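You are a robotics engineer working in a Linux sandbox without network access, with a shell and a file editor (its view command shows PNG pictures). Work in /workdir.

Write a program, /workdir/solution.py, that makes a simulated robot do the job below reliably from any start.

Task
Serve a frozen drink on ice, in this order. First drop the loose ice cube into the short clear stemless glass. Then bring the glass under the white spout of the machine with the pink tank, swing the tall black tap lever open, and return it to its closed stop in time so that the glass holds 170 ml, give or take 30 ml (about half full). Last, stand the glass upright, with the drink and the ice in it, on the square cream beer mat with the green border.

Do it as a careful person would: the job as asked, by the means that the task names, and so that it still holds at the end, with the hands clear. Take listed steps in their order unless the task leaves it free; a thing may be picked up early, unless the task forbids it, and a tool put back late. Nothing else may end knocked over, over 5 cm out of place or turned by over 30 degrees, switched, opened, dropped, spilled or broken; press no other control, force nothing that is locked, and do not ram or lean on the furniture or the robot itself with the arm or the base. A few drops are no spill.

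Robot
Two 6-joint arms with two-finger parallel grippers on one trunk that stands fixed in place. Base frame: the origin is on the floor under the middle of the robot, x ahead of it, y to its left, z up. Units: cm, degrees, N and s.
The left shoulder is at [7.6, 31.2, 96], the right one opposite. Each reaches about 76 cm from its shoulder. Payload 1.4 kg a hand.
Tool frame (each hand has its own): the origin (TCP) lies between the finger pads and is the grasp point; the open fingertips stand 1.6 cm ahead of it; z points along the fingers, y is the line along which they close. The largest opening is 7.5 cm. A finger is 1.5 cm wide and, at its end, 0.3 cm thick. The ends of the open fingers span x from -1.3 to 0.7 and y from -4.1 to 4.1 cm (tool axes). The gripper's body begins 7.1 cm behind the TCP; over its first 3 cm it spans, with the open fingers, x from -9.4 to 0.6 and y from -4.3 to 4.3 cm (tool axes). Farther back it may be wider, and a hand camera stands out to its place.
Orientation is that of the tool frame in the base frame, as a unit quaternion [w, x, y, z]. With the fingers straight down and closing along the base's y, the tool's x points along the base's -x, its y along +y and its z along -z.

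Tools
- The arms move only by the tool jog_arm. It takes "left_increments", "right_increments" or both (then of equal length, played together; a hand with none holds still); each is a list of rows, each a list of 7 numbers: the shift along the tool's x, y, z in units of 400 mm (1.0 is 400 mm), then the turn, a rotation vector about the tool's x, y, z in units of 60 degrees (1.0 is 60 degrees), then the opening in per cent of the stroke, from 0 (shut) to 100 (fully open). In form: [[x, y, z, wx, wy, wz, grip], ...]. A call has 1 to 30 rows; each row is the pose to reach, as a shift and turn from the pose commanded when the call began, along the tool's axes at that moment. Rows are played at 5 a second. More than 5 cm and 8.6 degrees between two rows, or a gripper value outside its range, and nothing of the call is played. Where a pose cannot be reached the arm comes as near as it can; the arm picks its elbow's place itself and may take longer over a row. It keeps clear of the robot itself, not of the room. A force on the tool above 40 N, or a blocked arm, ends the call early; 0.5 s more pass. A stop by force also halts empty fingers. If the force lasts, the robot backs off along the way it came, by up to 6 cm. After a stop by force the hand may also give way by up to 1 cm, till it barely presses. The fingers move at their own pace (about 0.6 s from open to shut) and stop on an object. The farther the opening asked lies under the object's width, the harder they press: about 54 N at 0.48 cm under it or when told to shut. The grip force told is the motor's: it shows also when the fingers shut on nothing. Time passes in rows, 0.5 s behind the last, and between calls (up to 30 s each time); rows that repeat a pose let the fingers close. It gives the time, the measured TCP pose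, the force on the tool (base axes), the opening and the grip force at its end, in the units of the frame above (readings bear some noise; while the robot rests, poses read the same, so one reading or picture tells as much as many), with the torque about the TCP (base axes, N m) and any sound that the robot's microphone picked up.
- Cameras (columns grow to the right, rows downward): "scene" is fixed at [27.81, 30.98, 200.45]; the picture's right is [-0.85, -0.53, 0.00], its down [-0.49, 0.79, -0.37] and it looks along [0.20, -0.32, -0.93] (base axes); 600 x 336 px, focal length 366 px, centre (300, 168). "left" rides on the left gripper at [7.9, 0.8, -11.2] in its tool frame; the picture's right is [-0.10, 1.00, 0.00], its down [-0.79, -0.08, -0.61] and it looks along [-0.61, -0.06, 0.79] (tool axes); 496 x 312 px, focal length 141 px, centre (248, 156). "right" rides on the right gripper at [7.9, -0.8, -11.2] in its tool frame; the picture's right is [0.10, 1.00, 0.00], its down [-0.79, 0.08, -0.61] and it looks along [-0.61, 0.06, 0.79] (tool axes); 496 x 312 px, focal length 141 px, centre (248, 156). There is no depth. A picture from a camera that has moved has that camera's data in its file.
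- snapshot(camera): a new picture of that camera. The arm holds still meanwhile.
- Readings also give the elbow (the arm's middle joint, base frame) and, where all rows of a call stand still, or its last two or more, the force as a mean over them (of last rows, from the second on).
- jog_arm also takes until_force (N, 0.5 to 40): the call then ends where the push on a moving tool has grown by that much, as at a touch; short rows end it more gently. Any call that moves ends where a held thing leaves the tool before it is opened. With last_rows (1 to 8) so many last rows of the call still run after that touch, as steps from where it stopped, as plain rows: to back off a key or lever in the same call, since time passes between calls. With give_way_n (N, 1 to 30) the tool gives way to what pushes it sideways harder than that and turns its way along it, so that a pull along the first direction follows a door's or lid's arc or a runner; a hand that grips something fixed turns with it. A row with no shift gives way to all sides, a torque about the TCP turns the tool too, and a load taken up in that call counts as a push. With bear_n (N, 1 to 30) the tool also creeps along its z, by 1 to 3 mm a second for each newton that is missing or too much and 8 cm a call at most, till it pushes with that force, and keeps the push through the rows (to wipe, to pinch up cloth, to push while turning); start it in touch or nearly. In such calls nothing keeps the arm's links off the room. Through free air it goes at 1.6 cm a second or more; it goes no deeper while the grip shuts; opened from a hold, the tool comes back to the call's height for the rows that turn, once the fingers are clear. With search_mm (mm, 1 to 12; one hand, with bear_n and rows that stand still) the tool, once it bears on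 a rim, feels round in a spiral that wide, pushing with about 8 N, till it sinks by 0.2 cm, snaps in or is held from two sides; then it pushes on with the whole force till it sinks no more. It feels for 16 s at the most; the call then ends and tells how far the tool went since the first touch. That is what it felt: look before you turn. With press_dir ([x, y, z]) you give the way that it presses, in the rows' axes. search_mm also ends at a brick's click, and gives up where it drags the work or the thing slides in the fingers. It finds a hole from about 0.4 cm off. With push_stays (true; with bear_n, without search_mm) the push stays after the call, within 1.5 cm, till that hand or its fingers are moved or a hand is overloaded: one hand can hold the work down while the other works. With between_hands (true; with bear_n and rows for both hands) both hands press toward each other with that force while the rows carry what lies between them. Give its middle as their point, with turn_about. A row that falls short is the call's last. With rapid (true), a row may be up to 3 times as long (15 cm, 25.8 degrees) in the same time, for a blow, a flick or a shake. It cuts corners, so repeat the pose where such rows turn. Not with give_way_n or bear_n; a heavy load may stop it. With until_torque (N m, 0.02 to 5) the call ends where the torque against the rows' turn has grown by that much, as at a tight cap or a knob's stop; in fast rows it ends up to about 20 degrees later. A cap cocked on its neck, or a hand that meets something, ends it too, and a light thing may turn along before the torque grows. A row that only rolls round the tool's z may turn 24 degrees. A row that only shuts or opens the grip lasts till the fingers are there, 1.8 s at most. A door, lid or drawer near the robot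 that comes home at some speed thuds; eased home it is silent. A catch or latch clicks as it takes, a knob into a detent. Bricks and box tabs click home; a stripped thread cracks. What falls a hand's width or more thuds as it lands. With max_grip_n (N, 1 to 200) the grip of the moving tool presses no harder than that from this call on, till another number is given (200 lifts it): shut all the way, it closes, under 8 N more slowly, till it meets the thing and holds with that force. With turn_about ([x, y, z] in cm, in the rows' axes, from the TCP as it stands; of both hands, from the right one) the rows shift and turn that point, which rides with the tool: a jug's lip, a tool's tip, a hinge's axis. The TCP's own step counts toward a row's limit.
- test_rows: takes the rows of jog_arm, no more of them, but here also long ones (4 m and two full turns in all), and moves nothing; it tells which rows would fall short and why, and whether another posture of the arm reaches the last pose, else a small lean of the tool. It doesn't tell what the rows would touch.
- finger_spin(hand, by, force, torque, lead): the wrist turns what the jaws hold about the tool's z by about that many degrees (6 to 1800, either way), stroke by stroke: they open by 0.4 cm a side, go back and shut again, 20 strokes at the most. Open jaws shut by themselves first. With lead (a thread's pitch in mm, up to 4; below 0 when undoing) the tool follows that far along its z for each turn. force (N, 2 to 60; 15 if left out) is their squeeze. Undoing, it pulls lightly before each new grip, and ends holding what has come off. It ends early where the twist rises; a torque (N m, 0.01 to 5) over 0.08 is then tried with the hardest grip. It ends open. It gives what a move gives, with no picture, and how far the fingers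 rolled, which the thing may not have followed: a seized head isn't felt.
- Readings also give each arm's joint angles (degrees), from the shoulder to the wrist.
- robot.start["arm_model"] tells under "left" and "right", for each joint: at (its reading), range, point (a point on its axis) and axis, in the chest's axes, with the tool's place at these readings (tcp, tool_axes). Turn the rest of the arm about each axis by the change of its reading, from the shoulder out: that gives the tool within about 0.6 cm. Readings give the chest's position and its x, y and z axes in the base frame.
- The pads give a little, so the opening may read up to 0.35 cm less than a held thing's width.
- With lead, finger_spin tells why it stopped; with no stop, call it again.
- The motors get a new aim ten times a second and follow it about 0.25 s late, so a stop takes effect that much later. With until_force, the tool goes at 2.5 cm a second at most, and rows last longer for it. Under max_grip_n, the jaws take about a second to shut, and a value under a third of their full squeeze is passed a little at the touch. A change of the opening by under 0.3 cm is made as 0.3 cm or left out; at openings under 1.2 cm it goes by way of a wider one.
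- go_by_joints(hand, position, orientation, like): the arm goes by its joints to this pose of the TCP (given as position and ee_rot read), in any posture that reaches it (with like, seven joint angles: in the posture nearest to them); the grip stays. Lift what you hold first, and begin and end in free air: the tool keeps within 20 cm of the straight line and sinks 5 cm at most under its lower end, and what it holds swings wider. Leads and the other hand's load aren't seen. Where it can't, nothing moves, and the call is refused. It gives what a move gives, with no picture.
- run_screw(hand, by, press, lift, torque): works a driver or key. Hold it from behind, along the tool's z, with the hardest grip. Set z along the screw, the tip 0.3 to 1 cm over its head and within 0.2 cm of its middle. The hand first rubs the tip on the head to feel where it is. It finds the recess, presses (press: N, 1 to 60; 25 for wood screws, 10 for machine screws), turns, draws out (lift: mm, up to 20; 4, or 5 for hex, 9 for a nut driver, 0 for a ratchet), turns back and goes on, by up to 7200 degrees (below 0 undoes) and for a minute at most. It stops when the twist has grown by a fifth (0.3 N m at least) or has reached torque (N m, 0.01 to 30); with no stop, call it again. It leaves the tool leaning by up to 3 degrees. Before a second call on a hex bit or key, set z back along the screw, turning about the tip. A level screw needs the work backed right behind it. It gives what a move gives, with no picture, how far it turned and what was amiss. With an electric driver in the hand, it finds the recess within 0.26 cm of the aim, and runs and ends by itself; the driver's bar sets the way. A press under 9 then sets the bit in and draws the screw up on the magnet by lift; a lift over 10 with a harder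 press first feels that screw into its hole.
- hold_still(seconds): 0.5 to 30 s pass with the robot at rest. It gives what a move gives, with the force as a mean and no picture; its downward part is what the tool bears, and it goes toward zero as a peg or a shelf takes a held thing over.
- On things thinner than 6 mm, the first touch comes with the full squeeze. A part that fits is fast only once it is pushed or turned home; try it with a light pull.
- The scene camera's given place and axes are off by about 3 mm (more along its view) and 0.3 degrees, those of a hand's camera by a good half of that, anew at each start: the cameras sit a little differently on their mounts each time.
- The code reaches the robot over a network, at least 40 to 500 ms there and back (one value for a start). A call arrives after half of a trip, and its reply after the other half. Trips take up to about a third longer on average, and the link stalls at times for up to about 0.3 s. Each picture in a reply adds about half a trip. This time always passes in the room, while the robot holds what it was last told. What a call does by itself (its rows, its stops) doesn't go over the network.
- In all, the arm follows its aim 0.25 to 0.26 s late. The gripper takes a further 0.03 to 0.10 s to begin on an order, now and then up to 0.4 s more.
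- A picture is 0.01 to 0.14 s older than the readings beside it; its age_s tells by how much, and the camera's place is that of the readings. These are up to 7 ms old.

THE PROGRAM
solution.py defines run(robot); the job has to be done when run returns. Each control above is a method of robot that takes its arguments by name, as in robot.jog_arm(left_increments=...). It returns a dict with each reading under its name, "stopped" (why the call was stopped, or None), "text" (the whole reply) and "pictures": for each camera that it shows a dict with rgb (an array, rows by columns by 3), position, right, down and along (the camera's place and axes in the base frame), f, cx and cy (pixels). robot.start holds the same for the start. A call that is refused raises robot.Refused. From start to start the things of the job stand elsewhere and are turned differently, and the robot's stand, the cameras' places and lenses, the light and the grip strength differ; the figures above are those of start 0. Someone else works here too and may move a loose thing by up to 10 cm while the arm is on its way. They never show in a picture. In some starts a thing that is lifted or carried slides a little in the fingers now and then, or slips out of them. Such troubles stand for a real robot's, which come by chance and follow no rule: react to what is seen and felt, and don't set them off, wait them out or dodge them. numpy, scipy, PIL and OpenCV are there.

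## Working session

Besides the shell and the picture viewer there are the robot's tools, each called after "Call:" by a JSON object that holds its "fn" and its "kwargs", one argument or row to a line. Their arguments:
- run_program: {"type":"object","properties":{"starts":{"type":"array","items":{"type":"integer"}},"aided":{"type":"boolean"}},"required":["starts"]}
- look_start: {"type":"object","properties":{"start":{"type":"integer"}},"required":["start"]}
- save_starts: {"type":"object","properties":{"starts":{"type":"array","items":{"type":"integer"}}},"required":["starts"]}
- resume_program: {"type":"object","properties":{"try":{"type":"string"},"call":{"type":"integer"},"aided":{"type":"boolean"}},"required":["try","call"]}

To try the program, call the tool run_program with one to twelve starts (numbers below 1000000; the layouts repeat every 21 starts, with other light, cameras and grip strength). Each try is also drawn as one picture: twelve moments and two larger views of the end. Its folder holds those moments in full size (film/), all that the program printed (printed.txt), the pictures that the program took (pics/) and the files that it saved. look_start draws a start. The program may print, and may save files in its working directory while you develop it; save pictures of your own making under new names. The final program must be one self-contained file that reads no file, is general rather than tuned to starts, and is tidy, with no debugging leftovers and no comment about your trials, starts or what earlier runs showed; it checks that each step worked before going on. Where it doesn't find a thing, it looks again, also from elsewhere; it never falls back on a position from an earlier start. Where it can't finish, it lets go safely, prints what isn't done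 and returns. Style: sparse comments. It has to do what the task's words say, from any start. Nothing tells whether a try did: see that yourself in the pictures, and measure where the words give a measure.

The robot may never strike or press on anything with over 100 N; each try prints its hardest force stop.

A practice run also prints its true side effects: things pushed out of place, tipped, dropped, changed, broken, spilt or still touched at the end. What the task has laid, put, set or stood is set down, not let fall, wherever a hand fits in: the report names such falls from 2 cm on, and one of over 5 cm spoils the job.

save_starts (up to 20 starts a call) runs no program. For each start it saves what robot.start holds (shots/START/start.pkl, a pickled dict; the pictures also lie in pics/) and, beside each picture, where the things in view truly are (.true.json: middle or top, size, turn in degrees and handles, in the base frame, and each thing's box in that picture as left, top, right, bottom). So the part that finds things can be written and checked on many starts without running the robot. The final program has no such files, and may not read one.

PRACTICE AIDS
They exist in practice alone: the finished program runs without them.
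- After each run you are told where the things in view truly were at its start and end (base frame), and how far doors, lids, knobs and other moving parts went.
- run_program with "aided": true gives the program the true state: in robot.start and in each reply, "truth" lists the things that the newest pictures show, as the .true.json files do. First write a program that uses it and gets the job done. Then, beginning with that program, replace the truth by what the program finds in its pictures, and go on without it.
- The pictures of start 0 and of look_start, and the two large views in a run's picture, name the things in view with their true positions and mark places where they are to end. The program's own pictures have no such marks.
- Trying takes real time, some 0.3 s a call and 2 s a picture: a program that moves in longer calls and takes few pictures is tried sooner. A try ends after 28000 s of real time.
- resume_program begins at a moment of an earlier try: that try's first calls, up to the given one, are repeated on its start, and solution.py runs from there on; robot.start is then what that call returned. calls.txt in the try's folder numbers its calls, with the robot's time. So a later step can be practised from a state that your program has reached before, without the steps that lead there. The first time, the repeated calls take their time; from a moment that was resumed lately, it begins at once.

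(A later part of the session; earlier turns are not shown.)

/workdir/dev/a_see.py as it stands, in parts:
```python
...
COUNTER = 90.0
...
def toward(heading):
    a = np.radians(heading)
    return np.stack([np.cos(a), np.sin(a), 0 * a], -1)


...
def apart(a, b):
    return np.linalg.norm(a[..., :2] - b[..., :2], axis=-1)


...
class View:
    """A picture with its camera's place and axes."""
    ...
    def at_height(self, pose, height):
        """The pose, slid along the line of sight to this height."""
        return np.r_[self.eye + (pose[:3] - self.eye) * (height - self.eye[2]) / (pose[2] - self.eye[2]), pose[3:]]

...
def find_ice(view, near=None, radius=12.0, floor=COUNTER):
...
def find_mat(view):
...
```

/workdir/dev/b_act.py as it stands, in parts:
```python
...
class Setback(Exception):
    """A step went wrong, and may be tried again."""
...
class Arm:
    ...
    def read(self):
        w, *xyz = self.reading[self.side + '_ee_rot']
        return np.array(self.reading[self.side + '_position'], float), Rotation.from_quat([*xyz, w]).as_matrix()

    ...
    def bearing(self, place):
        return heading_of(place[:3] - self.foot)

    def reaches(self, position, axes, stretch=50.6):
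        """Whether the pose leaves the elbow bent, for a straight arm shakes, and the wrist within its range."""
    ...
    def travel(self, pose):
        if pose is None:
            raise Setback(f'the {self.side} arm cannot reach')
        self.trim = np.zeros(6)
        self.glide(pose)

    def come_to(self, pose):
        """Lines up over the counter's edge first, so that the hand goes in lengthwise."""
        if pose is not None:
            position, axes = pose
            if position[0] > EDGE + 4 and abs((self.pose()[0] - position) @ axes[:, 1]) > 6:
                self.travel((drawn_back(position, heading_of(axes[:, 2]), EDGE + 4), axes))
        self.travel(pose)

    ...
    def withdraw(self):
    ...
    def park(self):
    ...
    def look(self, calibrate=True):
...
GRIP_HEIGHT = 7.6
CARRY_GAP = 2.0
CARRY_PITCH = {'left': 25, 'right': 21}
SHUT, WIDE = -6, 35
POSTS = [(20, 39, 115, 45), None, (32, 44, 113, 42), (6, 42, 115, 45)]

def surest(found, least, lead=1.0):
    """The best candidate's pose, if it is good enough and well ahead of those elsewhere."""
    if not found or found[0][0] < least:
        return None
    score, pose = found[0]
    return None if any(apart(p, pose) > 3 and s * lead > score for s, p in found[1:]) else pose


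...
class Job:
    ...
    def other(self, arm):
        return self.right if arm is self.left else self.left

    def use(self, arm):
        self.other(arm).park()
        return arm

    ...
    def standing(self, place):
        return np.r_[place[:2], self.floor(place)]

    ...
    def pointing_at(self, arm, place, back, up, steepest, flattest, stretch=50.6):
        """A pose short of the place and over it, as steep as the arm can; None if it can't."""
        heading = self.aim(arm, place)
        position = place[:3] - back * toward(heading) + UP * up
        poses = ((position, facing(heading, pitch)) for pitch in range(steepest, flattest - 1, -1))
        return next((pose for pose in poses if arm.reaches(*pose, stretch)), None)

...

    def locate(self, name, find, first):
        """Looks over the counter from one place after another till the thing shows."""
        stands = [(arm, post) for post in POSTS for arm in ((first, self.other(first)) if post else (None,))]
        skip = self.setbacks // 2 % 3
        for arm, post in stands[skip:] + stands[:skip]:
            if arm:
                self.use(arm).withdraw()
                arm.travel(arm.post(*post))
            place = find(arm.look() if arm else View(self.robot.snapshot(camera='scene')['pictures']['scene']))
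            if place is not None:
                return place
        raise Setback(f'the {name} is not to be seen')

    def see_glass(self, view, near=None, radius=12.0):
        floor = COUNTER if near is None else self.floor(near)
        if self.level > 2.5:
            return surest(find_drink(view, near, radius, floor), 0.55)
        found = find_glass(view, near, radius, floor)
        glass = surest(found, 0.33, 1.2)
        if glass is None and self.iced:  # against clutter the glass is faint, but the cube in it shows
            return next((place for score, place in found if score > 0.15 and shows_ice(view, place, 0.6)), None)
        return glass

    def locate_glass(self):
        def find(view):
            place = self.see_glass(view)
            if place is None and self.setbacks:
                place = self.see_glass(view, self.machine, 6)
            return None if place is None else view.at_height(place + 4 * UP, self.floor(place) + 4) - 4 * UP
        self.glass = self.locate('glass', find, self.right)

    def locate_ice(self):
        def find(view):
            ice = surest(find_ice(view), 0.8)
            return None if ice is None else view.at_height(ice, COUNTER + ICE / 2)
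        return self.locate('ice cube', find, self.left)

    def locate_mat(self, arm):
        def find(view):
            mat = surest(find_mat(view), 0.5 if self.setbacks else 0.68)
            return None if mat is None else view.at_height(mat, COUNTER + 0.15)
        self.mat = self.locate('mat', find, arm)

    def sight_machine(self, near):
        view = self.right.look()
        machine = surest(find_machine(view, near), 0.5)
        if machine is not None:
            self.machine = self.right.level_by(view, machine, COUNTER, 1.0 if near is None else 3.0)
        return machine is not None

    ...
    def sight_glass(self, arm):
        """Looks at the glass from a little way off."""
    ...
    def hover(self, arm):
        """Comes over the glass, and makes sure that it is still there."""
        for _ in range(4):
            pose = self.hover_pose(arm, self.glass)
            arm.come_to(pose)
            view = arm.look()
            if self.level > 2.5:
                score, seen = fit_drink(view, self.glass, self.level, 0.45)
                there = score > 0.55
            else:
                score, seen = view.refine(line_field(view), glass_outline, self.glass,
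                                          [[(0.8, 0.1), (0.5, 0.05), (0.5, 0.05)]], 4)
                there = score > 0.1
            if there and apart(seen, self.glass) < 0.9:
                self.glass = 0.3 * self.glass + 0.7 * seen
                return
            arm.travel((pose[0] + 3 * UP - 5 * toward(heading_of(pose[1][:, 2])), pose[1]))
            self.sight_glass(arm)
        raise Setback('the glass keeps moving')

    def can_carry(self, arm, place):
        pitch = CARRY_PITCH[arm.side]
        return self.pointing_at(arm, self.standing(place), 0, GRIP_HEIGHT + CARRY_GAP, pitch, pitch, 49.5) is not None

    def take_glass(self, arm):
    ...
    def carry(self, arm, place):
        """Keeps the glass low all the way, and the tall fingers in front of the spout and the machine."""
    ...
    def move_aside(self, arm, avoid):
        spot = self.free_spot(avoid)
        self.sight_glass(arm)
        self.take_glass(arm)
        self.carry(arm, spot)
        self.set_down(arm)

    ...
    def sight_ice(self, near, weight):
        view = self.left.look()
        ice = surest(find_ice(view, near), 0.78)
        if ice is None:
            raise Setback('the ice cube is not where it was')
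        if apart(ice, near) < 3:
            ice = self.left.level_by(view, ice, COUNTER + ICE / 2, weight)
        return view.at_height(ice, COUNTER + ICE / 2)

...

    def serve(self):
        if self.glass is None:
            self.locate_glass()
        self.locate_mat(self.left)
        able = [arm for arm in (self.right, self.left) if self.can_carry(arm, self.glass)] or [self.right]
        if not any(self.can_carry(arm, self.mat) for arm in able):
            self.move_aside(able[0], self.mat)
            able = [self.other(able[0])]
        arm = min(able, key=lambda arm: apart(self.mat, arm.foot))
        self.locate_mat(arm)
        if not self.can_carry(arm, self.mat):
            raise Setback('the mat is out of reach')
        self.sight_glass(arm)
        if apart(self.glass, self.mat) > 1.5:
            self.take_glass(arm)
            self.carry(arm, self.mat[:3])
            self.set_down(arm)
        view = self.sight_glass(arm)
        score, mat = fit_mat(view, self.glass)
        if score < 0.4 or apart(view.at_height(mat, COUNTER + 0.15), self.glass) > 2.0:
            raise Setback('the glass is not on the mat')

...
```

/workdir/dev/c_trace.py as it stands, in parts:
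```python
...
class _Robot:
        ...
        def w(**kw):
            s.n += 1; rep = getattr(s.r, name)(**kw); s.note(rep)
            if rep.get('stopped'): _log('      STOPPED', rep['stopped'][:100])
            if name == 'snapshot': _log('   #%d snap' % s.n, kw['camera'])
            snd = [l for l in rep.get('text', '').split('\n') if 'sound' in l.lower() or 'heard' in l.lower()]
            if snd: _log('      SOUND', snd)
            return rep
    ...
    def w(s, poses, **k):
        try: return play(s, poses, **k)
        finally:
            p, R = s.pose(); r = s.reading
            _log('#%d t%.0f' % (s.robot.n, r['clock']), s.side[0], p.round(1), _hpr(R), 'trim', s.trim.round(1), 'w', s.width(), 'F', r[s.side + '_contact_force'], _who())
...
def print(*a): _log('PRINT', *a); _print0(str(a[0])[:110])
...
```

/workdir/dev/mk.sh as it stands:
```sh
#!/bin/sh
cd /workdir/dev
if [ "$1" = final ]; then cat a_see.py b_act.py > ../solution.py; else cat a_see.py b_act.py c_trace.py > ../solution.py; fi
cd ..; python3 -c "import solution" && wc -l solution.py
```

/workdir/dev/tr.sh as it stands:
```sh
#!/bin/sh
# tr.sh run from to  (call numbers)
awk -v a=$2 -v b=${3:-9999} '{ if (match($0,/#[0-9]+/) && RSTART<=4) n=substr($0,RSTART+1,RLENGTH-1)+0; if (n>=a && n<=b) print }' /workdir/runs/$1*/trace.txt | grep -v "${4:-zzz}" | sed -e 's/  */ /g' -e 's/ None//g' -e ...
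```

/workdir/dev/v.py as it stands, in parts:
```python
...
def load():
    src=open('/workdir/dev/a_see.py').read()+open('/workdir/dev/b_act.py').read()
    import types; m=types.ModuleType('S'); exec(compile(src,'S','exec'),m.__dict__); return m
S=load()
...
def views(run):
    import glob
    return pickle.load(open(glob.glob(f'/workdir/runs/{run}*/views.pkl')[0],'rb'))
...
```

View /workdir/out/gv.png

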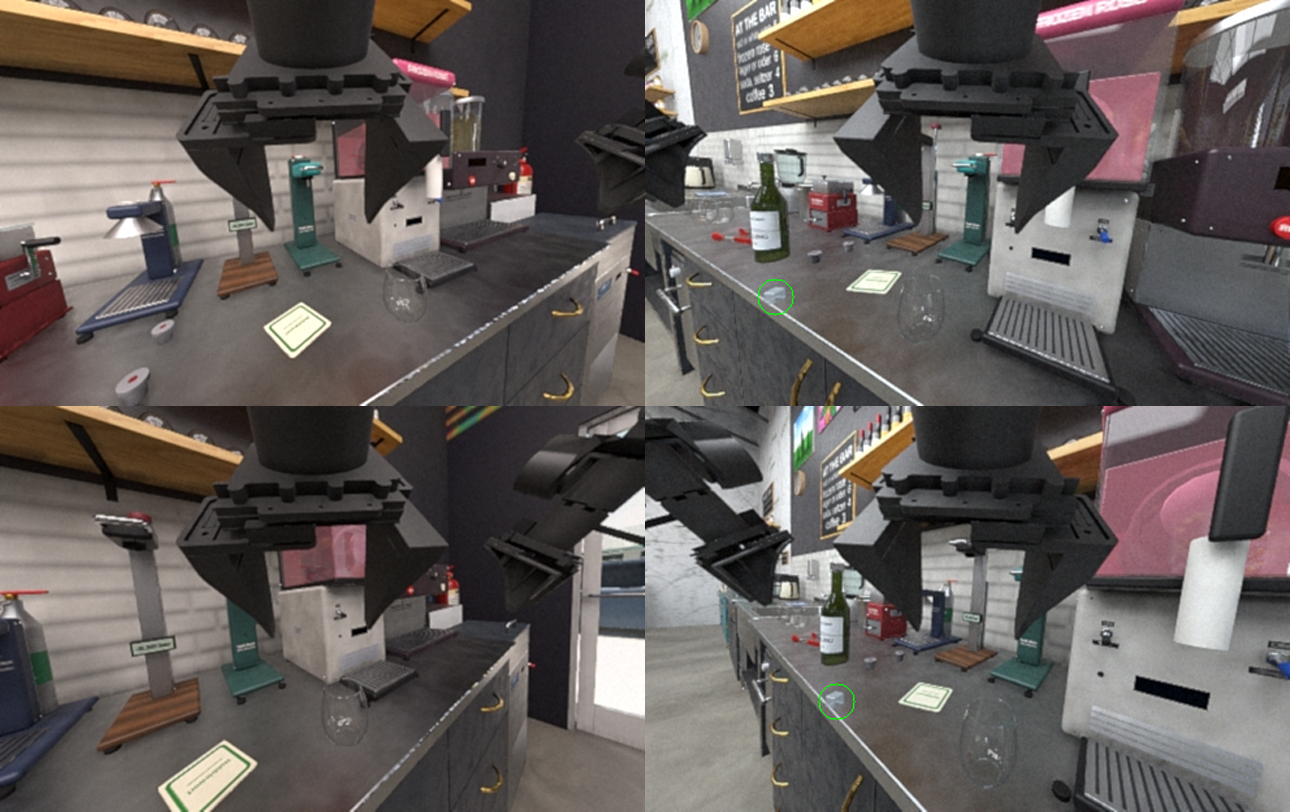

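```bash
cd /workdir && dev/tr.sh 021_start19 36 46 'snap\| look ' | head -20; echo;  dev/tr.sh 021_start15 72 90 'TRUE cube\|snap\| look ' | head -34; echo; dev/tr.sh 021_start15 140 230 'TRUE cube\|snap\| look \|reach<take\|park' | head -70
```

```text
 find_glass 0.63 [58.71 1.21 89.82] | 0.23 [49.04 0.36 89.27] (0.4s)
#37 t68 l [ 38.1 32. 103.2] [-3.1 53.6 0.2] w 5.02 F [2.9, -0.9, 2.5] travel<come_to<take_ice
 find_ice 0.89 [ 48.07 30.14 90.96 -12. ] | 0.79 [43.53 30.84 93.67 -3. ] (0.6s)
 TRUE cube [55.4, 33.6, 91.2] 0
#40 t72 l [44.6 30.3 96. ] [-3.3 54. -0.3] trim [ 0. 0. -0.5 0. 0. 0. ] w 5.02 F [-2.1, 0.7, 0.4] reach<take_ice
 find_ice 0.81 [54.89 21.06 92.26 9. ] | 0.78 [56.88 19.92 91.56 12. ] (0.5s)
#43 t76 l [ 37.7 31.9 102.6] [-2.7 54.7 -0.3] w 5.02 F [-0.1, -0.7, -2.9] travel<take_ice
#44 t78 l [ 48.2 19.1 103.2] [ 3.3 53.6 -0.2] w 5.02 F [-5.2, 3.6, -4.1] travel<come_to<take_ice
 find_ice 0.52 [ 60.82 22.38 90.11 -36. ] | 0.52 [66.36 20.42 90.04 42. ] (0.6s)
PRINT Setback: the ice cube is not where it was

 refine 0.24 [60.79 -9.97 90.19]
#74 t143 r [60.8 -9.8 99. ] [20.1 21.9 0.1] trim [ 0. 0. -0.5 0. 0. 0. ] w 7.5 F [5.1, 1.9, 2.4] reach<take_glass
#75 t144 r [60.8 -9.8 99.6] [20.2 21.1 0.1] trim [ 0. -0.2 0.4 0.2 -0.8 -0. ] w 7.5 F [7.9, 3.4, -0.8] reach<take_glass
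#76 t146 r [60.8 -9.9 98.2] [20.1 19.6 0.1] trim [ 0. -0.2 -0.5 0.2 -0.8 -0. ] w 7.5 F [0.7, 1.3, 3.5] reach<take_glass
#77 t148 r [ 60.7 -10. 97.5] [20.1 20.6 0.1] trim [ 0. -0.2 -0.8 -0.3 0.4 0. ] w 7.5 F [-4.2, -1.0, 0.1] reach<take_glass
 TRUE glass [60.1, -9.7, 94.6] 0
#78 t149 r [ 60.7 -10. 97.5] [20. 20.6 -0.1] trim [ 0. -0.2 -0.8 -0.3 0.4 0. ] w 6.88 F [-2.9, -0.8, 0.5] grip<take_glass
 TRUE glass [60.3, -9.7, 94.6] 0
#79 t152 r [ 60.8 -10. 99.5] [20.2 22.1 -0. ] trim [ 0. -0.2 0.8 -0.3 0.4 0. ] w 6.95 F [-0.8, -0.2, -2.3] reach<carry
 TRUE glass [63.0, -13.3, 95.0] 1
#80 t154 r [ 63.5 -13.5 99.8] [16.1 21.3 -0. ] trim [0. 0. 0.1 0. 0. 0. ] w 6.15 F [-5.5, -1.7, -1.7] reach<carry
PRINT Setback: the glass slips
 TRUE glass [63.2, -13.3, 96.3] 0
#81 t156 r [ 63.8 -13.5 101.1] [16. 21.7 -0.1] trim [0. 0. 0.1 0. 0. 0. ] w 6.15 F [-3.1, -0.7, -2.9] make_safe
 TRUE glass [63.2, -13.3, 94.7] 1
#82 t158 r [ 63.7 -13.5 99.6] [16. 20.9 -0. ] w 6.15 F [-1.2, -0.7, 0.6] set_down<make_safe
 TRUE glass [63.4, -13.3, 94.7] 2
#83 t160 r [ 63.8 -13.5 99.5] [16. 20.3 -0. ] w 6.15 F [-3.8, -1.8, 1.2] set_down<make_safe
 TRUE glass [63.5, -13.3, 94.6] 0
#84 t162 r [ 63.8 -13.5 99.5] [16. 20.3 -0. ] w 7.46 F [0.1, 0.4, 1.6] grip<set_down<make_safe
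#85 t164 r [ 63.3 -13.5 101.7] [16. 21.4 -0.1] w 7.46 F [-0.1, -0.1, -2.4] set_down<make_safe
#86 t166 r [ 58.1 -15. 103.5] [16.2 21.1 -0. ] w 7.46 F [7.6, 2.6, 1.5] set_down<make_safe
#87 t168 r [ 46.3 -18.5 104.1] [16.3 20.4 -0. ] w 7.46 F [4.0, 0.1, 1.5] travel<withdraw<park<make_safe
#88 t171 r [ 36.8 -33.2 110.9] [-6.1 49.5 -0.2] w 7.46 F [-2.1, 1.2, -3.3] travel<park<make_safe
#89 t175 r [ 49.6 -17.7 107.9] [15.1 40.6 0.1] w 7.46 F [-7.5, -2.5, -4.4] travel<come_to<sight_glass
#90 t176 r [ 54. -16.4 108.3] [15.2 39.5 0.2] w 7.46 F [-6.1, -2.8, -3.9] travel<come_to<sight_glass

#140 t273 r [ 54.6 -29. 126.8] [ 0.2 -8.4 2.9] trim [ 0.3 -0. -0.3 -0.2 0.6 0.1] w 7.5 F [3.0, 0.1, 4.3] leave_lever<fill
 gauge [ 65. -28.23 93.43] 176 ml level 5.35 true 187
#145 t285 l [ 46.1 -8.4 103.4] [-43.2 29. 0.2] w 7.5 F [5.7, -5.8, 2.5] travel<withdraw<locate<locate_mat
#146 t289 l [ 42.6 16.6 114.9] [-19.9 44.9 -0.1] w 7.5 F [-4.5, 0.8, -6.0] travel<locate<locate_mat
 find_mat 0.80 [62.55 9.24 90.26 23.5 ] | 0.25 [71.34 54.8 89.58 34. ] (0.6s)
#150 t298 r [ 42.5 -16.8 114.9] [19.3 45. 0.1] w 7.5 F [-1.9, -1.1, -2.1] travel<locate<locate_mat
 find_mat 0.78 [63.72 8.53 90.67 23.5 ] | 0.60 [62.24 7.38 91.37 25. ] (0.6s)
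PRINT Setback: the mat is out of reach
#154 t307 l [ 42.6 16.9 115. ] [-19.3 44.8 -0.1] w 7.5 F [-5.5, 2.0, -7.0] travel<locate<locate_mat
 find_mat 0.80 [62.59 9.07 90.23 23. ] | 0.27 [73.55 55.87 88.77 34.5 ] (0.6s)
#158 t316 r [ 42.5 -16.8 114.9] [19.4 45. 0.1] w 7.5 F [-6.1, -2.6, -8.2] travel<locate<locate_mat
 find_mat 0.78 [63.83 8.52 90.6 23.5 ] | 0.64 [62.91 7.89 90.84 25. ] (0.5s)
PRINT Setback: the mat is out of reach
#162 t325 r [ 42.5 -16.9 114.9] [19.6 45. 0.1] w 7.5 F [-5.8, -1.1, -7.0] travel<locate<locate_mat
 find_mat 0.78 [63.7 8.41 90.7 23.5 ] | 0.59 [63.21 8.35 90.4 25. ] (0.5s)
#166 t334 l [ 42.5 16.9 114.9] [-19.4 44.9 -0. ] w 7.5 F [-4.4, 3.1, -6.1] travel<free_spot<move_aside
#171 t343 r [ 52.7 -28.7 109. ] [ 1.1 28.6 0.1] w 7.5 F [-3.7, -0.9, -1.3] travel<come_to<sight_glass<move_aside
 find_drink 0.85 [ 66.37 -28.75 93.61] | 0.85 [ 66.22 -28.79 93.69] (0.1s)
#174 t348 r [ 61.9 -28.8 104.1] [ 1.4 22.6 -0.1] w 7.5 F [-6.8, 0.3, -1.2] travel<come_to<hover<take_glass<move_aside
 refine 0.83 [ 66.6 -29.01 93.24]
#184 t362 r [ 66.5 -29. 100.8] [ 0.8 21.4 0.1] trim [ 0.1 -0.2 0.5 0.2 -0.2 -0.4] w 6.67 F [0.3, 0.4, -0.2] grip<take_glass<move_aside
 TRUE glass [66.5, -29.0, 99.1] 1
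#185 t364 r [ 66.6 -29. 102.5] [ 0.8 22.6 0.3] trim [ 0.1 -0.2 0.8 0.2 -0.2 -0.4] w 6.67 F [-4.8, -0.3, -5.8] reach<carry<move_aside
 TRUE glass [64.0, -29.0, 99.2] 2
#186 t366 r [ 64.1 -28.9 102.5] [ 1.1 23.3 0.1] trim [0. 0. 0.9 0. 0. 0. ] w 6.67 F [7.0, 1.2, -2.0] reach<carry<move_aside
 TRUE glass [63.8, -13.5, 99.5] 1
#187 t370 r [ 63.8 -13.6 102.8] [15.8 21.9 0. ] trim [0. 0. 0.3 0. 0. 0. ] w 6.67 F [-7.6, -2.5, -5.4] reach<carry<move_aside
 TRUE glass [63.8, -13.5, 96.5] 0
#188 t372 r [ 63.8 -13.6 99.8] [15.7 21.5 0. ] trim [ 0. 0. -0.5 0. 0. 0. ] w 6.67 F [0.7, -0.2, -0.2] reach<carry<move_aside
 TRUE glass [58.7, -3.9, 95.8] 2
#189 t376 r [58.6 -4.1 99.3] [26.2 22.7 -0.1] trim [0. 0. 0.6 0. 0. 0. ] w 6.67 F [8.9, 4.0, -3.4] reach<carry<move_aside
#190 t377 r [58.6 -4.1 99.3] [26.2 22.7 -0.1] trim [0. 0. 0.6 0. 0. 0. ] w 6.67 F [4.6, 1.5, -3.6] reach<carry<move_aside
 TRUE glass [58.4, -3.7, 96.1] 1
#191 t379 r [58.3 -4. 99.6] [26.4 21.8 -0.1] trim [-0.2 0.1 1.1 0.7 -1.3 0.2] w 6.67 F [-0.8, -0.4, -4.4] reach<carry<move_aside
 TRUE glass [58.3, -3.7, 94.7] 2
#192 t382 r [58.2 -3.9 98. ] [26.5 19.7 -0.1] trim [-0.2 0.1 0. 0.7 -1.3 0.2] w 6.67 F [0.8, -0.4, -0.5] set_down<move_aside
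 TRUE glass [58.4, -3.6, 94.7] 1
#193 t385 r [58.3 -4. 97.9] [26.4 20.2 -0.2] w 6.67 F [-2.8, -1.2, 0.9] set_down<move_aside
 TRUE glass [58.5, -3.6, 94.6] 0
#194 t386 r [58.3 -4. 97.8] [26.4 20.2 -0.2] w 7.5 F [-1.9, -0.6, 1.2] grip<set_down<move_aside
#195 t389 r [ 57.8 -4.2 100.1] [26.4 21.2 -0.2] w 7.5 F [-0.2, 0.0, -3.3] set_down<move_aside
#196 t390 r [ 53.1 -6.6 101.9] [26.5 20.8 -0.2] w 7.5 F [5.9, 2.2, 0.8] set_down<move_aside
#197 t392 r [ 46.3 -10. 104.1] [26.7 20.4 -0.2] w 7.5 F [5.7, 1.7, 1.0] travel<withdraw<locate<locate_mat
#198 t395 r [ 42.6 -16.6 115. ] [20.3 44.8 -0.3] w 7.5 F [-6.3, -2.0, -7.0] travel<locate<locate_mat
 find_mat 0.30 [64.73 13.05 88.67 10. ] (0.5s)
 find_mat 0.53 [63.38 8.62 91.29 22. ] | 0.16 [75.2 31.34 90.09 1. ] (0.6s)
#203 t406 l [ 49.8 1.9 108.2] [-32.3 39.9 -0.2] w 7.5 F [-5.1, 4.5, -2.6] travel<come_to<sight_glass
#204 t408 l [ 50. 1.8 108.2] [-32.3 39.9 -0.1] w 7.5 F [-5.2, 2.5, -4.0] travel<come_to<sight_glass
 find_drink 0.85 [57.14 -3.21 90.38] | 0.55 [57.95 -4.12 90.91] (0.1s)
#207 t412 l [ 55.7 -2. 102.9] [-32.5 37.3 -0. ] w 7.5 F [-0.1, 0.3, 0.1] travel<come_to<hover<take_glass
 refine 0.83 [57.37 -3.47 89.98]
 TRUE glass [58.6, -3.4, 94.6] 0
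#214 t423 l [57.2 -3.4 97.9] [-33.2 23.9 -0. ] trim [-0.1 0. -0.8 0.4 0.4 -0.2] w 6.87 F [-3.1, 2.3, 0.3] grip<take_glass
 TRUE glass [58.4, -3.3, 96.6] 2
#215 t426 l [ 57.2 -3.2 100.1] [-33.3 26.8 0.1] trim [-0.1 0. 0.8 0.4 0.4 -0.2] w 6.87 F [-7.7, 4.9, -6.1] reach<carry
 TRUE glass [64.6, 10.5, 95.4] 1
#216 t430 l [63.4 10.6 98.8] [-19. 26.6 0. ] trim [ 0. 0. -0.2 0. 0. 0. ] w 6.87 F [-2.8, -0.3, -4.5] reach<carry
 TRUE glass [64.6, 10.6, 96.0] 2
#217 t432 l [63.5 10.7 99.4] [-18.8 26.8 0. ] trim [0. 0. 0.8 0. 0. 0. ] w 6.87 F [-1.9, 0.1, -4.9] reach<carry
 TRUE glass [64.9, 10.6, 94.8] 0
 TRUE mat [63.6, 8.8, 90.1] 0
#218 t434 l [63.6 10.7 98.1] [-18.7 24.8 0.1] w 6.87 F [2.4, -0.4, -0.7] set_down
 TRUE glass [65.1, 10.6, 94.8] 0
 TRUE mat [63.8, 8.7, 90.1] 0
#219 t437 l [63.8 10.6 97.9] [-18.6 23.6 0.1] w 6.87 F [2.0, -1.0, 1.1] set_down
#220 t439 l [63.6 10.7 97.7] [-18.4 24.4 0.1] w 7.5 F [-0.4, 0.6, 1.1] grip<set_down
#221 t441 l [ 63.4 10.8 100.3] [-18.7 24.6 -0. ] w 7.5 F [5.7, -1.9, 0.2] set_down
#222 t443 l [ 58.2 12.5 101.9] [-18.7 24.4 -0. ] w 7.5 F [5.4, -1.0, 2.0] set_down
#223 t445 l [ 53.9 14. 108.2] [-18.5 39.7 0. ] w 7.5 F [-6.4, 2.3, -4.6] travel<come_to<sight_glass
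 find_drink 0.85 [63.86 11.01 90.25] | 0.66 [64.84 10.54 90.86] (0.2s)
```

```bash
cd /workdir/dev && cat > st.py <<'EOF'
from v import *
import glob
from multiprocessing import Pool
def one(r):
    try: V=pickle.load(open(r+'/views.pkl','rb'))
    except: return []
    out=[]
    for v in V:
        T=v['T']; w=v['who']
        if 'cube' not in T: continue
        c=np.array(T['cube'][0]); W=S.View(v['pic'])
        if w.startswith('locate<locate_ice') and v['side']=='left': k='loc'; f=S.find_ice(W)
        elif w.startswith('sight_ice'): k='near' if v['pose'][0][2]<99 else 'far'; f=S.find_ice(W,c)
        else: continue
        t=[s for s,p in f if S.apart(W.at_height(p,91.2),c)<3.5]; n=[s for s,p in f if S.apart(W.at_height(p,91.2),c)>=3.5]
        out.append((k,max(t,default=0),max(n,default=0),r.split('/')[-1]))
    return out
R=sorted(sum([glob.glob(f'/workdir/runs/{a}*') for a in sys.argv[1:]],[]))
O=sum(Pool(4).map(one,R),[])
for k in ('loc','far','near'):
    print(k,'true',' '.join('%.2f'%x for x in sorted(o[1] for o in O if o[0]==k)[:14]),'| false',' '.join('%.2f'%x for x in sorted(o[2] for o in O if o[0]==k)[-8:]))
print([o for o in O if o[1]<0.84 and 'start0' not in o[3]])
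EOF
nproc; python3 st.py 016 018 019 020 021
```

```text
2
loc true 0.00 0.00 0.00 0.00 0.00 0.00 0.00 0.00 0.00 0.00 0.00 0.00 0.00 0.00 | false 0.68 0.68 0.69 0.69 0.69 0.71 0.73 0.73
far true 0.86 0.88 0.88 0.88 0.89 0.89 0.89 0.89 0.89 0.90 0.90 0.90 0.90 0.90 | false 0.64 0.64 0.67 0.67 0.68 0.68 0.70 0.74
near true 0.67 0.83 0.87 0.88 0.88 0.89 0.89 0.89 0.89 0.89 0.89 0.89 0.89 0.89 | false 0.70 0.70 0.71 0.71 0.71 0.72 0.78 0.78
[('loc', np.float64(0.7765483598106306), np.float64(0.652584908765872), '018_start3'), ('loc', np.float64(0.7344258699258366), np.float64(0.5861436269036794), '019_start10'), ('near', np.float64(0.8287509962254561), np.float64(0.5823226054176219), '019_start10'), ('loc', 0, np.float64(0.5985321009864965), '019_start12'), ('loc', 0, np.float64(0.6876713466787469), '019_start7'), ('loc', 0, np.float64(0.5989172828741183), '019_start8'), ('loc', 0, np.float64(0.6328030447147212), '019_start9'), ('loc', 0, np.float64(0.7346300528177571), '020_start14'), ('loc', 0, np.float64(0.6309680605996272), '021_start19'), ('near', np.float64(0.6650758552748439), np.float64(0.6134812758877936), '021_start19'), ('loc', 0, np.float64(0.6057722300308099), '021_start19')]
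```

```bash
cd /workdir && python3 - <<'EOF'
p='dev/b_act.py'; s=open(p).read()
s=s.replace("POSTS = [(20, 39, 115, 45), None, (32, 44, 113, 42), (6, 42, 115, 45)]","POSTS = [(20, 39, 115, 45), (10, 33, 113, 50), (2, 42, 113, 48), (32, 44, 113, 42)]")
old=s[s.index("    def locate(self"):s.index("    def see_glass(")]
new='''    def locate(self, name, find, first, post=0):
        """Looks over the counter from one place after another till the thing shows."""
        posts = np.roll(POSTS, -post - self.setbacks // 2, 0)
        for arm in (first, self.other(first)):
            self.use(arm).withdraw()
            for post in posts:
                arm.travel(arm.post(*post))
                place = find(arm.look())
                if place is not None:
                    return place
        arm.park()
        place = find(View(self.robot.snapshot(camera='scene')['pictures']['scene']))
        if place is None:
            raise Setback(f'the {name} is not to be seen')
        return place

'''
s=s.replace(old,new)
s=s.replace("ice = surest(find_ice(view), 0.8)","ice = surest(find_ice(view), 0.7 if self.setbacks % 2 else 0.8)")
s=s.replace("return self.locate('ice cube', find, self.left)","return self.locate('ice cube', find, self.left, 1)")
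s=s.replace("ice = surest(find_ice(view, near), 0.78)","ice = surest(find_ice(view, near), 0.76 if self.setbacks > 1 else 0.82)")
old=s[s.index("    def locate_mat("):s.index("    def sight_machine(")]
new='''    def see_mat(self, view):
        mat = surest(find_mat(view), 0.5 if self.setbacks else 0.65)
        return None if mat is None else view.at_height(mat, COUNTER + 0.15)[:3]

'''
s=s.replace(old,new)
old=s[s.index("    def serve(self):"):s.index("        self.sight_glass(arm)\n        if apart(self.glass, self.mat) > 1.5:")]
new='''    def sight_mat(self, arm):
        """The hand that is to carry the glass looks for itself, so that its own errors cancel."""
        self.use(arm).come_to(self.pointing_at(arm, self.mat, 13, 20, 45, 20))
        self.mat = self.see_mat(arm.look())
        if self.mat is None:
            raise Setback('the mat is not where it was')
        arm.withdraw()

    def serve(self):
        if self.glass is None:
            self.locate_glass()
        self.mat = self.locate('mat', self.see_mat, self.left)
        able = [arm for arm in (self.right, self.left) if self.can_carry(arm, self.glass)] or [self.right]
        arm = min(able, key=lambda arm: apart(self.mat, arm.foot))
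        if not self.can_carry(arm, self.mat, 49):
            self.move_aside(arm, self.mat)
            arm = min((self.right, self.left), key=lambda arm: apart(self.mat, arm.foot))
        self.sight_mat(arm)
        if not self.can_carry(arm, self.mat, 50.6):
            raise Setback('the mat is out of reach')
'''
s=s.replace(old,new)
s=s.replace("self.carry(arm, self.mat[:3])","self.carry(arm, self.mat - 0.4 * toward(arm.bearing(self.mat)))")
s=s.replace("""    def can_carry(self, arm, place):
        pitch = CARRY_PITCH[arm.side]
        return self.pointing_at(arm, self.standing(place), 0, GRIP_HEIGHT + CARRY_GAP, pitch, pitch, 49.5) is not None
""","""    def can_carry(self, arm, place, stretch=49.5):
        pitch = CARRY_PITCH[arm.side]
        return bool(self.pointing_at(arm, self.standing(place), 0, GRIP_HEIGHT + CARRY_GAP, pitch, pitch, stretch))
""")
open(p,'w').write(s)
EOF
sed -n '/def take_glass/,/def hold_pose/p' dev/b_act.py; cd dev; python3 - <<'EOF'
from v import *
class R: start={'right_ee_rot':[1,0,0,0],'right_position':[0,0,0],'left_ee_rot':[1,0,0,0],'left_position':[0,0,0]}
J=S.Job(R); J.machine=np.array([62,-24,90.])
for arm in (J.right,J.left):
    print(arm.side,[arm.reaches(*arm.post(*p)) for p in S.POSTS],[arm.post(*p)[0] for p in S.POSTS])
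    for st in (49,49.5,50.6):
        print(st,max(r for r in np.arange(50,80,.25) if J.can_carry(arm,arm.foot+S.toward(arm.inward*25.)*r+[0,0,90],st)))
    print([ (r, None if (p:=J.pointing_at(arm,arm.foot+S.toward(arm.inward*25.)*r+[0,0,90],13,20,45,20)) is None else round(np.degrees(np.arcsin(-p[1][2,2])))) for r in (45,50,55,60,65,68,71,74)])
EOF
```

```text
    def take_glass(self, arm):
        """Takes the glass that the hand has just sighted."""
        self.hover(arm)
        pose = self.pointing_at(arm, self.glass, 0, GRIP_HEIGHT + 2.2, CARRY_PITCH[arm.side], 17)
        if pose is None:
            raise Setback('the glass is out of reach')
        arm.reach(pose, 0.4, 1.5)
        arm.reach((self.glass + UP * GRIP_HEIGHT, pose[1]), 0.22, 1.5)
        self.first_width = arm.grip(0, 38)
        if not 6.5 < self.first_width < 7.4:
            raise Setback('the fingers missed the glass')
        self.glass = self.standing(self.glass)
        self.hang, self.pitch = arm.pose()[0][2] - self.glass[2], -np.degrees(np.arcsin(pose[1][2, 2]))
        arm.holding, arm.sag = 'glass', 1.35 + volume(self.level) / 100

    def hold_pose(self, arm, place, height):
right [np.True_, np.True_, np.True_, np.True_] [array([ 42.65, -16.66, 115.  ]), array([ 38.5 , -24.27, 113.  ]), array([ 47.97, -28.53, 113.  ]), array([ 43.31,  -6.68, 113.  ])]
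49 69.0
49.5 69.5
50.6 70.75
[(45, 45), (50, 45), (55, 45), (60, 45), (65, 45), (68, 41), (71, 36), (74, 30)]
left [np.True_, np.True_, np.True_, np.True_] [array([ 42.65,  16.66, 115.  ]), array([ 38.5 ,  24.27, 113.  ]), array([ 47.97,  28.53, 113.  ]), array([ 43.31,   6.68, 113.  ])]
49 67.5
49.5 68.0
50.6 69.25
[(45, 45), (50, 45), (55, 45), (60, 45), (65, 45), (68, 41), (71, 36), (74, 30)]
```

```bash
cd /workdir && sh dev/mk.sh
```

```text
1203 solution.py
```

Call:
{"fn": "run_program", "kwargs": {
  "starts": [0,12,26,22,36],
  "aided": true
}}

```text
start 0: the program ran to its end; ended at 372 s after 194 calls; force stops 0; side effects: none; picture: runs/022_start0/film.png
truly, at the start (base frame, cm): ice cube middle [46.6, 26.1, 91.2], turned -70.0 degrees; juice glass middle [54.0, -4.7, 94.6], turned -44.0 degrees; beer mat middle [61.4, 15.0, 90.1], turned 112.0 degrees; finished riesling bottle middle [55.0, 50.0, 105.1], turned -90.0 degrees; tongs middle [55.5, 70.3, 91.5], turned 100.0 degrees; wine valve stopper middle [59.7, 38.0, 91.5], turned 90.0 degrees; frozen drink machine stir switch middle [66.3, -16.5, 109.4], turned to -20.0 degrees (shut -20.0, open 20.0); lid middle [55.0, 50.0, 119.5], turned -90.0 degrees; wine valve stopper middle [69.7, 38.0, 91.5], turned 90.0 degrees; wine dispenser red wine button middle [67.3, -50.5, 113.8], slid to -0.0 (shut 0.0, open 0.3); cutlery cabinet top drawer middle [65.4, 77.5, 74.4], slid to 0.0 (shut 0.0, open 38.0); cup cabinet top drawer middle [63.5, -60.0, 69.2], slid to 0.0 (shut 0.0, open 38.0); frozen drink tap middle [59.2, -24.0, 126.5], turned to -0.0 degrees (shut 0.0, open 35.0)
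truly, at the end (base frame, cm): juice glass middle [61.4, 15.3, 94.8], turned -4.0 degrees; beer mat middle [61.6, 15.0, 90.1], turned 112.0 degrees; finished riesling bottle middle [55.0, 50.0, 105.1], turned -90.0 degrees; lid middle [55.0, 50.0, 119.5], turned -90.0 degrees; frozen drink tap middle [59.2, -24.0, 126.5], turned to -0.0 degrees (shut 0.0, open 35.0); frozen drink machine chill switch middle [66.3, -31.5, 109.4], turned to -20.0 degrees (shut -20.0, open 20.0); wine valve stopper middle [59.7, 38.0, 91.5], turned 90.0 degrees; frozen drink machine stir switch middle [66.3, -16.5, 109.4], turned to -20.0 degrees (shut -20.0, open 20.0); wine dispenser red wine button middle [67.3, -50.5, 113.8], slid to -0.0 (shut 0.0, open 0.3); wine valve stopper middle [69.7, 38.0, 91.5], turned 90.0 degrees
truly, parts that move: frozen drink machine stir switch turns from -20 (shut) to 20 (open) degrees: -20 at the start, -20 to -20 on the way, -20 at the end; wine dispenser red wine button slides from 0 (shut) to 3 (open) mm: -0 at the start, -0 to -0 on the way, -0 at the end; cutlery cabinet top drawer slides from 0 (shut) to 380 (open) mm: 0 at the start, 0 to 0 on the way, 0 at the end; cup cabinet top drawer slides from 0 (shut) to 380 (open) mm: 0 at the start, 0 to 0 on the way, 0 at the end; frozen drink tap turns from 0 (shut) to 35 (open) degrees: -0 at the start, -0 to 33.6 on the way, -0 at the end; frozen drink machine chill switch turns from -20 (shut) to 20 (open) degrees: -20 at the start, -20 to -20 on the way, -20 at the end; soda carbonator head slides from 0 (shut) to 40 (open) mm: 1.2 at the start, 1.2 to 1.2 on the way, 1.2 at the end; soda carbonator gas button slides from 0 (shut) to 3 (open) mm: -0 at the start, -0 to -0 on the way, -0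 at the end
Setback: the right arm stopped in row 6 (right hand): the held thing left the tool; the commanded pose is now 
Served about 150 ml on ice.

start 12: the program ran to its end; ended at 306 s after 174 calls; force stops 0; side effects: none; picture: runs/022_start12/film.png
truly, at the start (base frame, cm): ice cube middle [49.6, 24.8, 91.2], turned 88.0 degrees; juice glass middle [57.0, 0.9, 94.6], turned -176.0 degrees; beer mat middle [58.6, 15.6, 90.1], turned 82.0 degrees; wine valve stopper middle [48.2, 38.0, 91.5], turned 90.0 degrees; finished riesling bottle middle [55.0, 50.0, 105.1], turned -90.0 degrees; frozen drink machine stir switch middle [66.3, -16.5, 109.4], turned to -20.0 degrees (shut -20.0, open 20.0); lid middle [55.0, 50.0, 119.5], turned -90.0 degrees; tongs middle [55.5, 70.3, 91.5], turned 100.0 degrees; mixer cabinet left door middle [48.9, 33.7, 47.0], turned to 0.0 degrees (shut 0.0, open 100.0); cup cabinet top drawer middle [63.5, -60.0, 69.2], slid to 0.0 (shut 0.0, open 38.0); frozen drink tap middle [59.2, -24.0, 126.5], turned to -0.0 degrees (shut 0.0, open 35.0)
truly, at the end (base frame, cm): juice glass middle [58.8, 15.2, 94.8], turned -157.0 degrees; beer mat middle [58.6, 15.6, 90.1], turned 82.0 degrees; wine valve stopper middle [48.2, 38.0, 91.5], turned 90.0 degrees; lid middle [55.0, 50.0, 119.5], turned -90.0 degrees; finished riesling bottle middle [55.0, 50.0, 105.1], turned -90.0 degrees; frozen drink tap middle [59.2, -24.0, 126.5], turned to -0.0 degrees (shut 0.0, open 35.0); wine valve stopper middle [58.2, 38.0, 91.5], turned 90.0 degrees; frozen drink machine chill switch middle [66.3, -31.5, 109.4], turned to -20.0 degrees (shut -20.0, open 20.0); frozen drink machine stir switch middle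 [66.3, -16.5, 109.4], turned to -20.0 degrees (shut -20.0, open 20.0); wine dispenser red wine button middle [67.3, -50.5, 113.8], slid to -0.0 (shut 0.0, open 0.3); glass froster frost button middle [74.2, 46.0, 115.2], slid to -0.0 (shut 0.0, open 0.3)
truly, parts that move: frozen drink machine stir switch turns from -20 (shut) to 20 (open) degrees: -20 at the start, -20 to -20 on the way, -20 at the end; mixer cabinet left door turns from 0 (shut) to 100 (open) degrees: 0 at the start, 0 to 0 on the way, 0 at the end; cup cabinet top drawer slides from 0 (shut) to 380 (open) mm: 0 at the start, 0 to 0 on the way, 0 at the end; frozen drink tap turns from 0 (shut) to 35 (open) degrees: -0 at the start, -0 to 35 on the way, -0 at the end; glass froster frost button slides from 0 (shut) to 3 (open) mm: -0 at the start, -0 to -0 on the way, -0 at the end; frozen drink machine chill switch turns from -20 (shut) to 20 (open) degrees: -20 at the start, -20 to -20 on the way, -20 at the end; wine dispenser red wine button slides from 0 (shut) to 3 (open) mm: -0 at the start, -0 to -0 on the way, -0 at the end; soda carbonator head slides from 0 (shut) to 40 (open) mm: 1.2 at the start, 1.2 to 1.2 on the way, 1.2 at the end
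Served about 166 ml on ice.

start 26: the program ran to its end; ended at 388 s after 199 calls; force stops 0; side effects: none; picture: runs/022_start26/film.png
truly, at the start (base frame, cm): ice cube middle [62.7, 31.4, 91.2], turned -81.0 degrees; juice glass middle [65.2, -4.3, 94.6], turned 149.0 degrees; beer mat middle [57.5, 22.4, 90.1], turned -73.0 degrees; wine valve stopper middle [56.0, 41.1, 91.5], turned 90.0 degrees; finished riesling bottle middle [55.0, 50.0, 105.1], turned -90.0 degrees; wine valve stopper middle [66.0, 41.1, 91.5], turned 90.0 degrees; frozen drink machine stir switch middle [66.3, -16.5, 109.4], turned to -20.0 degrees (shut -20.0, open 20.0); lid middle [55.0, 50.0, 119.5], turned -90.0 degrees; wine dispenser red wine button middle [67.3, -50.5, 113.8], slid to -0.0 (shut 0.0, open 0.3); tongs middle [55.5, 70.3, 91.5], turned 100.0 degrees; cup cabinet top drawer middle [63.5, -60.0, 69.2], slid to 0.0 (shut 0.0, open 38.0); frozen drink tap middle [59.2, -24.0, 126.5], turned to -0.0 degrees (shut 0.0, open 35.0); mixer cabinet left door middle [48.9, 33.7, 47.0], turned to 0.0 degrees (shut 0.0, open 100.0)
truly, at the end (base frame, cm): juice glass middle [57.7, 22.5, 94.8], turned -177.0 degrees; beer mat middle [57.5, 22.4, 90.1], turned -73.0 degrees; finished riesling bottle middle [55.0, 50.0, 105.1], turned -90.0 degrees; lid middle [55.0, 50.0, 119.5], turned -90.0 degrees; wine valve stopper middle [56.0, 41.1, 91.5], turned 90.0 degrees; frozen drink tap middle [59.2, -24.0, 126.5], turned to -0.0 degrees (shut 0.0, open 35.0); frozen drink machine chill switch middle [66.3, -31.5, 109.4], turned to -20.0 degrees (shut -20.0, open 20.0); frozen drink machine stir switch middle [66.3, -16.5, 109.4], turned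 to -20.0 degrees (shut -20.0, open 20.0); wine dispenser red wine button middle [67.3, -50.5, 113.8], slid to -0.0 (shut 0.0, open 0.3); wine valve stopper middle [66.0, 41.1, 91.5], turned 90.0 degrees
truly, parts that move: frozen drink machine stir switch turns from -20 (shut) to 20 (open) degrees: -20 at the start, -20 to -20 on the way, -20 at the end; wine dispenser red wine button slides from 0 (shut) to 3 (open) mm: -0 at the start, -0 to -0 on the way, -0 at the end; cup cabinet top drawer slides from 0 (shut) to 380 (open) mm: 0 at the start, 0 to 0 on the way, 0 at the end; frozen drink tap turns from 0 (shut) to 35 (open) degrees: -0 at the start, -0 to 34.1 on the way, -0 at the end; mixer cabinet left door turns from 0 (shut) to 100 (open) degrees: 0 at the start, 0 to 0 on the way, 0 at the end; frozen drink machine chill switch turns from -20 (shut) to 20 (open) degrees: -20 at the start, -20 to -20 on the way, -20 at the end; soda carbonator head slides from 0 (shut) to 40 (open) mm: 1.2 at the start, 1.2 to 1.2 on the way, 1.2 at the end; glass froster frost button slides from 0 (shut) to 3 (open) mm: -0 at the start, -0 to -0 on the way, -0 at the end
Served about 177 ml on ice.

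start 22: the program ran to its end; ended at 341 s after 187 calls; force stops 0; side effects: none; picture: runs/022_start22/film.png
truly, at the start (base frame, cm): ice cube middle [64.6, 20.6, 91.2], turned -109.0 degrees; juice glass middle [69.3, -12.5, 94.6], turned -59.0 degrees; beer mat middle [60.4, 3.4, 90.1], turned -115.0 degrees; finished riesling bottle middle [55.0, 40.0, 105.1], turned -90.0 degrees; wine valve stopper middle [62.1, 28.0, 91.5], turned 90.0 degrees; wine valve stopper middle [72.1, 28.0, 91.5], turned 90.0 degrees; tongs middle [55.5, 60.3, 91.5], turned 100.0 degrees; frozen drink machine stir switch middle [66.3, -26.5, 109.4], turned to -20.0 degrees (shut -20.0, open 20.0); lid middle [55.0, 40.0, 119.5], turned -90.0 degrees; frozen drink tap middle [59.2, -34.0, 126.5], turned to -0.0 degrees (shut 0.0, open 35.0); mixer cabinet left door middle [48.9, 23.7, 47.0], turned to 0.0 degrees (shut 0.0, open 100.0); mixer cabinet right door middle [48.9, -18.7, 47.0], turned to 0.0 degrees (shut 0.0, open 100.0)
truly, at the end (base frame, cm): juice glass middle [61.4, 4.1, 94.8], turned -41.0 degrees; beer mat middle [60.6, 3.5, 90.1], turned -115.0 degrees; lid middle [55.0, 40.0, 119.5], turned -90.0 degrees; finished riesling bottle middle [55.0, 40.0, 105.1], turned -90.0 degrees; frozen drink tap middle [59.2, -34.0, 126.5], turned to -0.0 degrees (shut 0.0, open 35.0); frozen drink machine stir switch middle [66.3, -26.5, 109.4], turned to -20.0 degrees (shut -20.0, open 20.0); wine valve stopper middle [62.1, 28.0, 91.5], turned 90.0 degrees; tongs middle [55.5, 60.3, 91.5], turned 100.0 degrees; wine valve stopper middle [72.1, 28.0, 91.5], turned 90.0 degrees; wine dispenser red wine button middle [67.3, -60.5, 113.8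], slid to -0.0 (shut 0.0, open 0.3)
truly, parts that move: frozen drink machine stir switch turns from -20 (shut) to 20 (open) degrees: -20 at the start, -20 to -20 on the way, -20 at the end; frozen drink tap turns from 0 (shut) to 35 (open) degrees: -0 at the start, -0 to 28.8 on the way, -0 at the end; mixer cabinet left door turns from 0 (shut) to 100 (open) degrees: 0 at the start, 0 to 0 on the way, 0 at the end; mixer cabinet right door turns from 0 (shut) to 100 (open) degrees: 0 at the start, 0 to 0 on the way, 0 at the end; wine dispenser red wine button slides from 0 (shut) to 3 (open) mm: -0 at the start, -0 to -0 on the way, -0 at the end; frozen drink machine chill switch turns from -20 (shut) to 20 (open) degrees: -20 at the start, -20 to -20 on the way, -20 at the end; soda carbonator head slides from 0 (shut) to 40 (open) mm: 1.2 at the start, 1.2 to 1.2 on the way, 1.2 at the end; wine vacuum pump head slides from 0 (shut) to 40 (open) mm: 0.2 at the start, 0.2 to 0.2 on the way, 0.2 at the end
Served about 167 ml on ice.

start 36: the program ran to its end; ended at 362 s after 184 calls; force stops 0; side effects: none; picture: runs/022_start36/film.png
truly, at the start (base frame, cm): ice cube middle [58.2, 25.0, 91.2], turned -3.0 degrees; juice glass middle [60.0, -9.7, 94.6], turned 125.0 degrees; beer mat middle [63.5, 8.8, 90.1], turned 113.0 degrees; wine valve stopper middle [55.3, 33.0, 91.5], turned 90.0 degrees; wine valve stopper middle [65.3, 33.0, 91.5], turned 90.0 degrees; finished riesling bottle middle [60.0, 45.0, 105.1], turned -90.0 degrees; frozen drink machine stir switch middle [71.3, -21.5, 109.4], turned to -20.0 degrees (shut -20.0, open 20.0); lid middle [60.0, 45.0, 119.5], turned -90.0 degrees; tongs middle [60.5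, 65.3, 91.5], turned 100.0 degrees; mixer cabinet left door middle [53.9, 28.7, 47.0], turned to 0.0 degrees (shut 0.0, open 100.0)
truly, at the end (base frame, cm): juice glass middle [63.8, 8.5, 94.8], turned 144.0 degrees; beer mat middle [63.5, 8.8, 90.1], turned 113.0 degrees; wine valve stopper middle [55.3, 33.0, 91.5], turned 90.0 degrees; lid middle [60.0, 45.0, 119.5], turned -90.0 degrees; finished riesling bottle middle [60.0, 45.0, 105.1], turned -90.0 degrees; frozen drink tap middle [64.2, -29.0, 126.5], turned to -0.0 degrees (shut 0.0, open 35.0); wine valve stopper middle [65.3, 33.0, 91.5], turned 90.0 degrees; frozen drink machine stir switch middle [71.3, -21.5, 109.4], turned to -20.0 degrees (shut -20.0, open 20.0)
truly, parts that move: frozen drink machine stir switch turns from -20 (shut) to 20 (open) degrees: -20 at the start, -20 to -20 on the way, -20 at the end; mixer cabinet left door turns from 0 (shut) to 100 (open) degrees: 0 at the start, 0 to 0 on the way, 0 at the end; frozen drink machine chill switch turns from -20 (shut) to 20 (open) degrees: -20 at the start, -20 to -20 on the way, -20 at the end; frozen drink tap turns from 0 (shut) to 35 (open) degrees: -0 at the start, -0 to 35 on the way, -0 at the end; wine dispenser red wine button slides from 0 (shut) to 3 (open) mm: -0 at the start, -0 to -0 on the way, -0 at the end; soda carbonator head slides from 0 (shut) to 40 (open) mm: 1.2 at the start, 1.2 to 1.2 on the way, 1.2 at the end; glass froster frost button slides from 0 (shut) to 3 (open) mm: -0 at the start, -0 to -0 on the way, -0 at the end; wine dispenser size dial turns from 0 (shut) to 120 (open) degrees: 60 at the start, 60 to 60 on the way, 60 at the end
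Served about 167 ml on ice.
```

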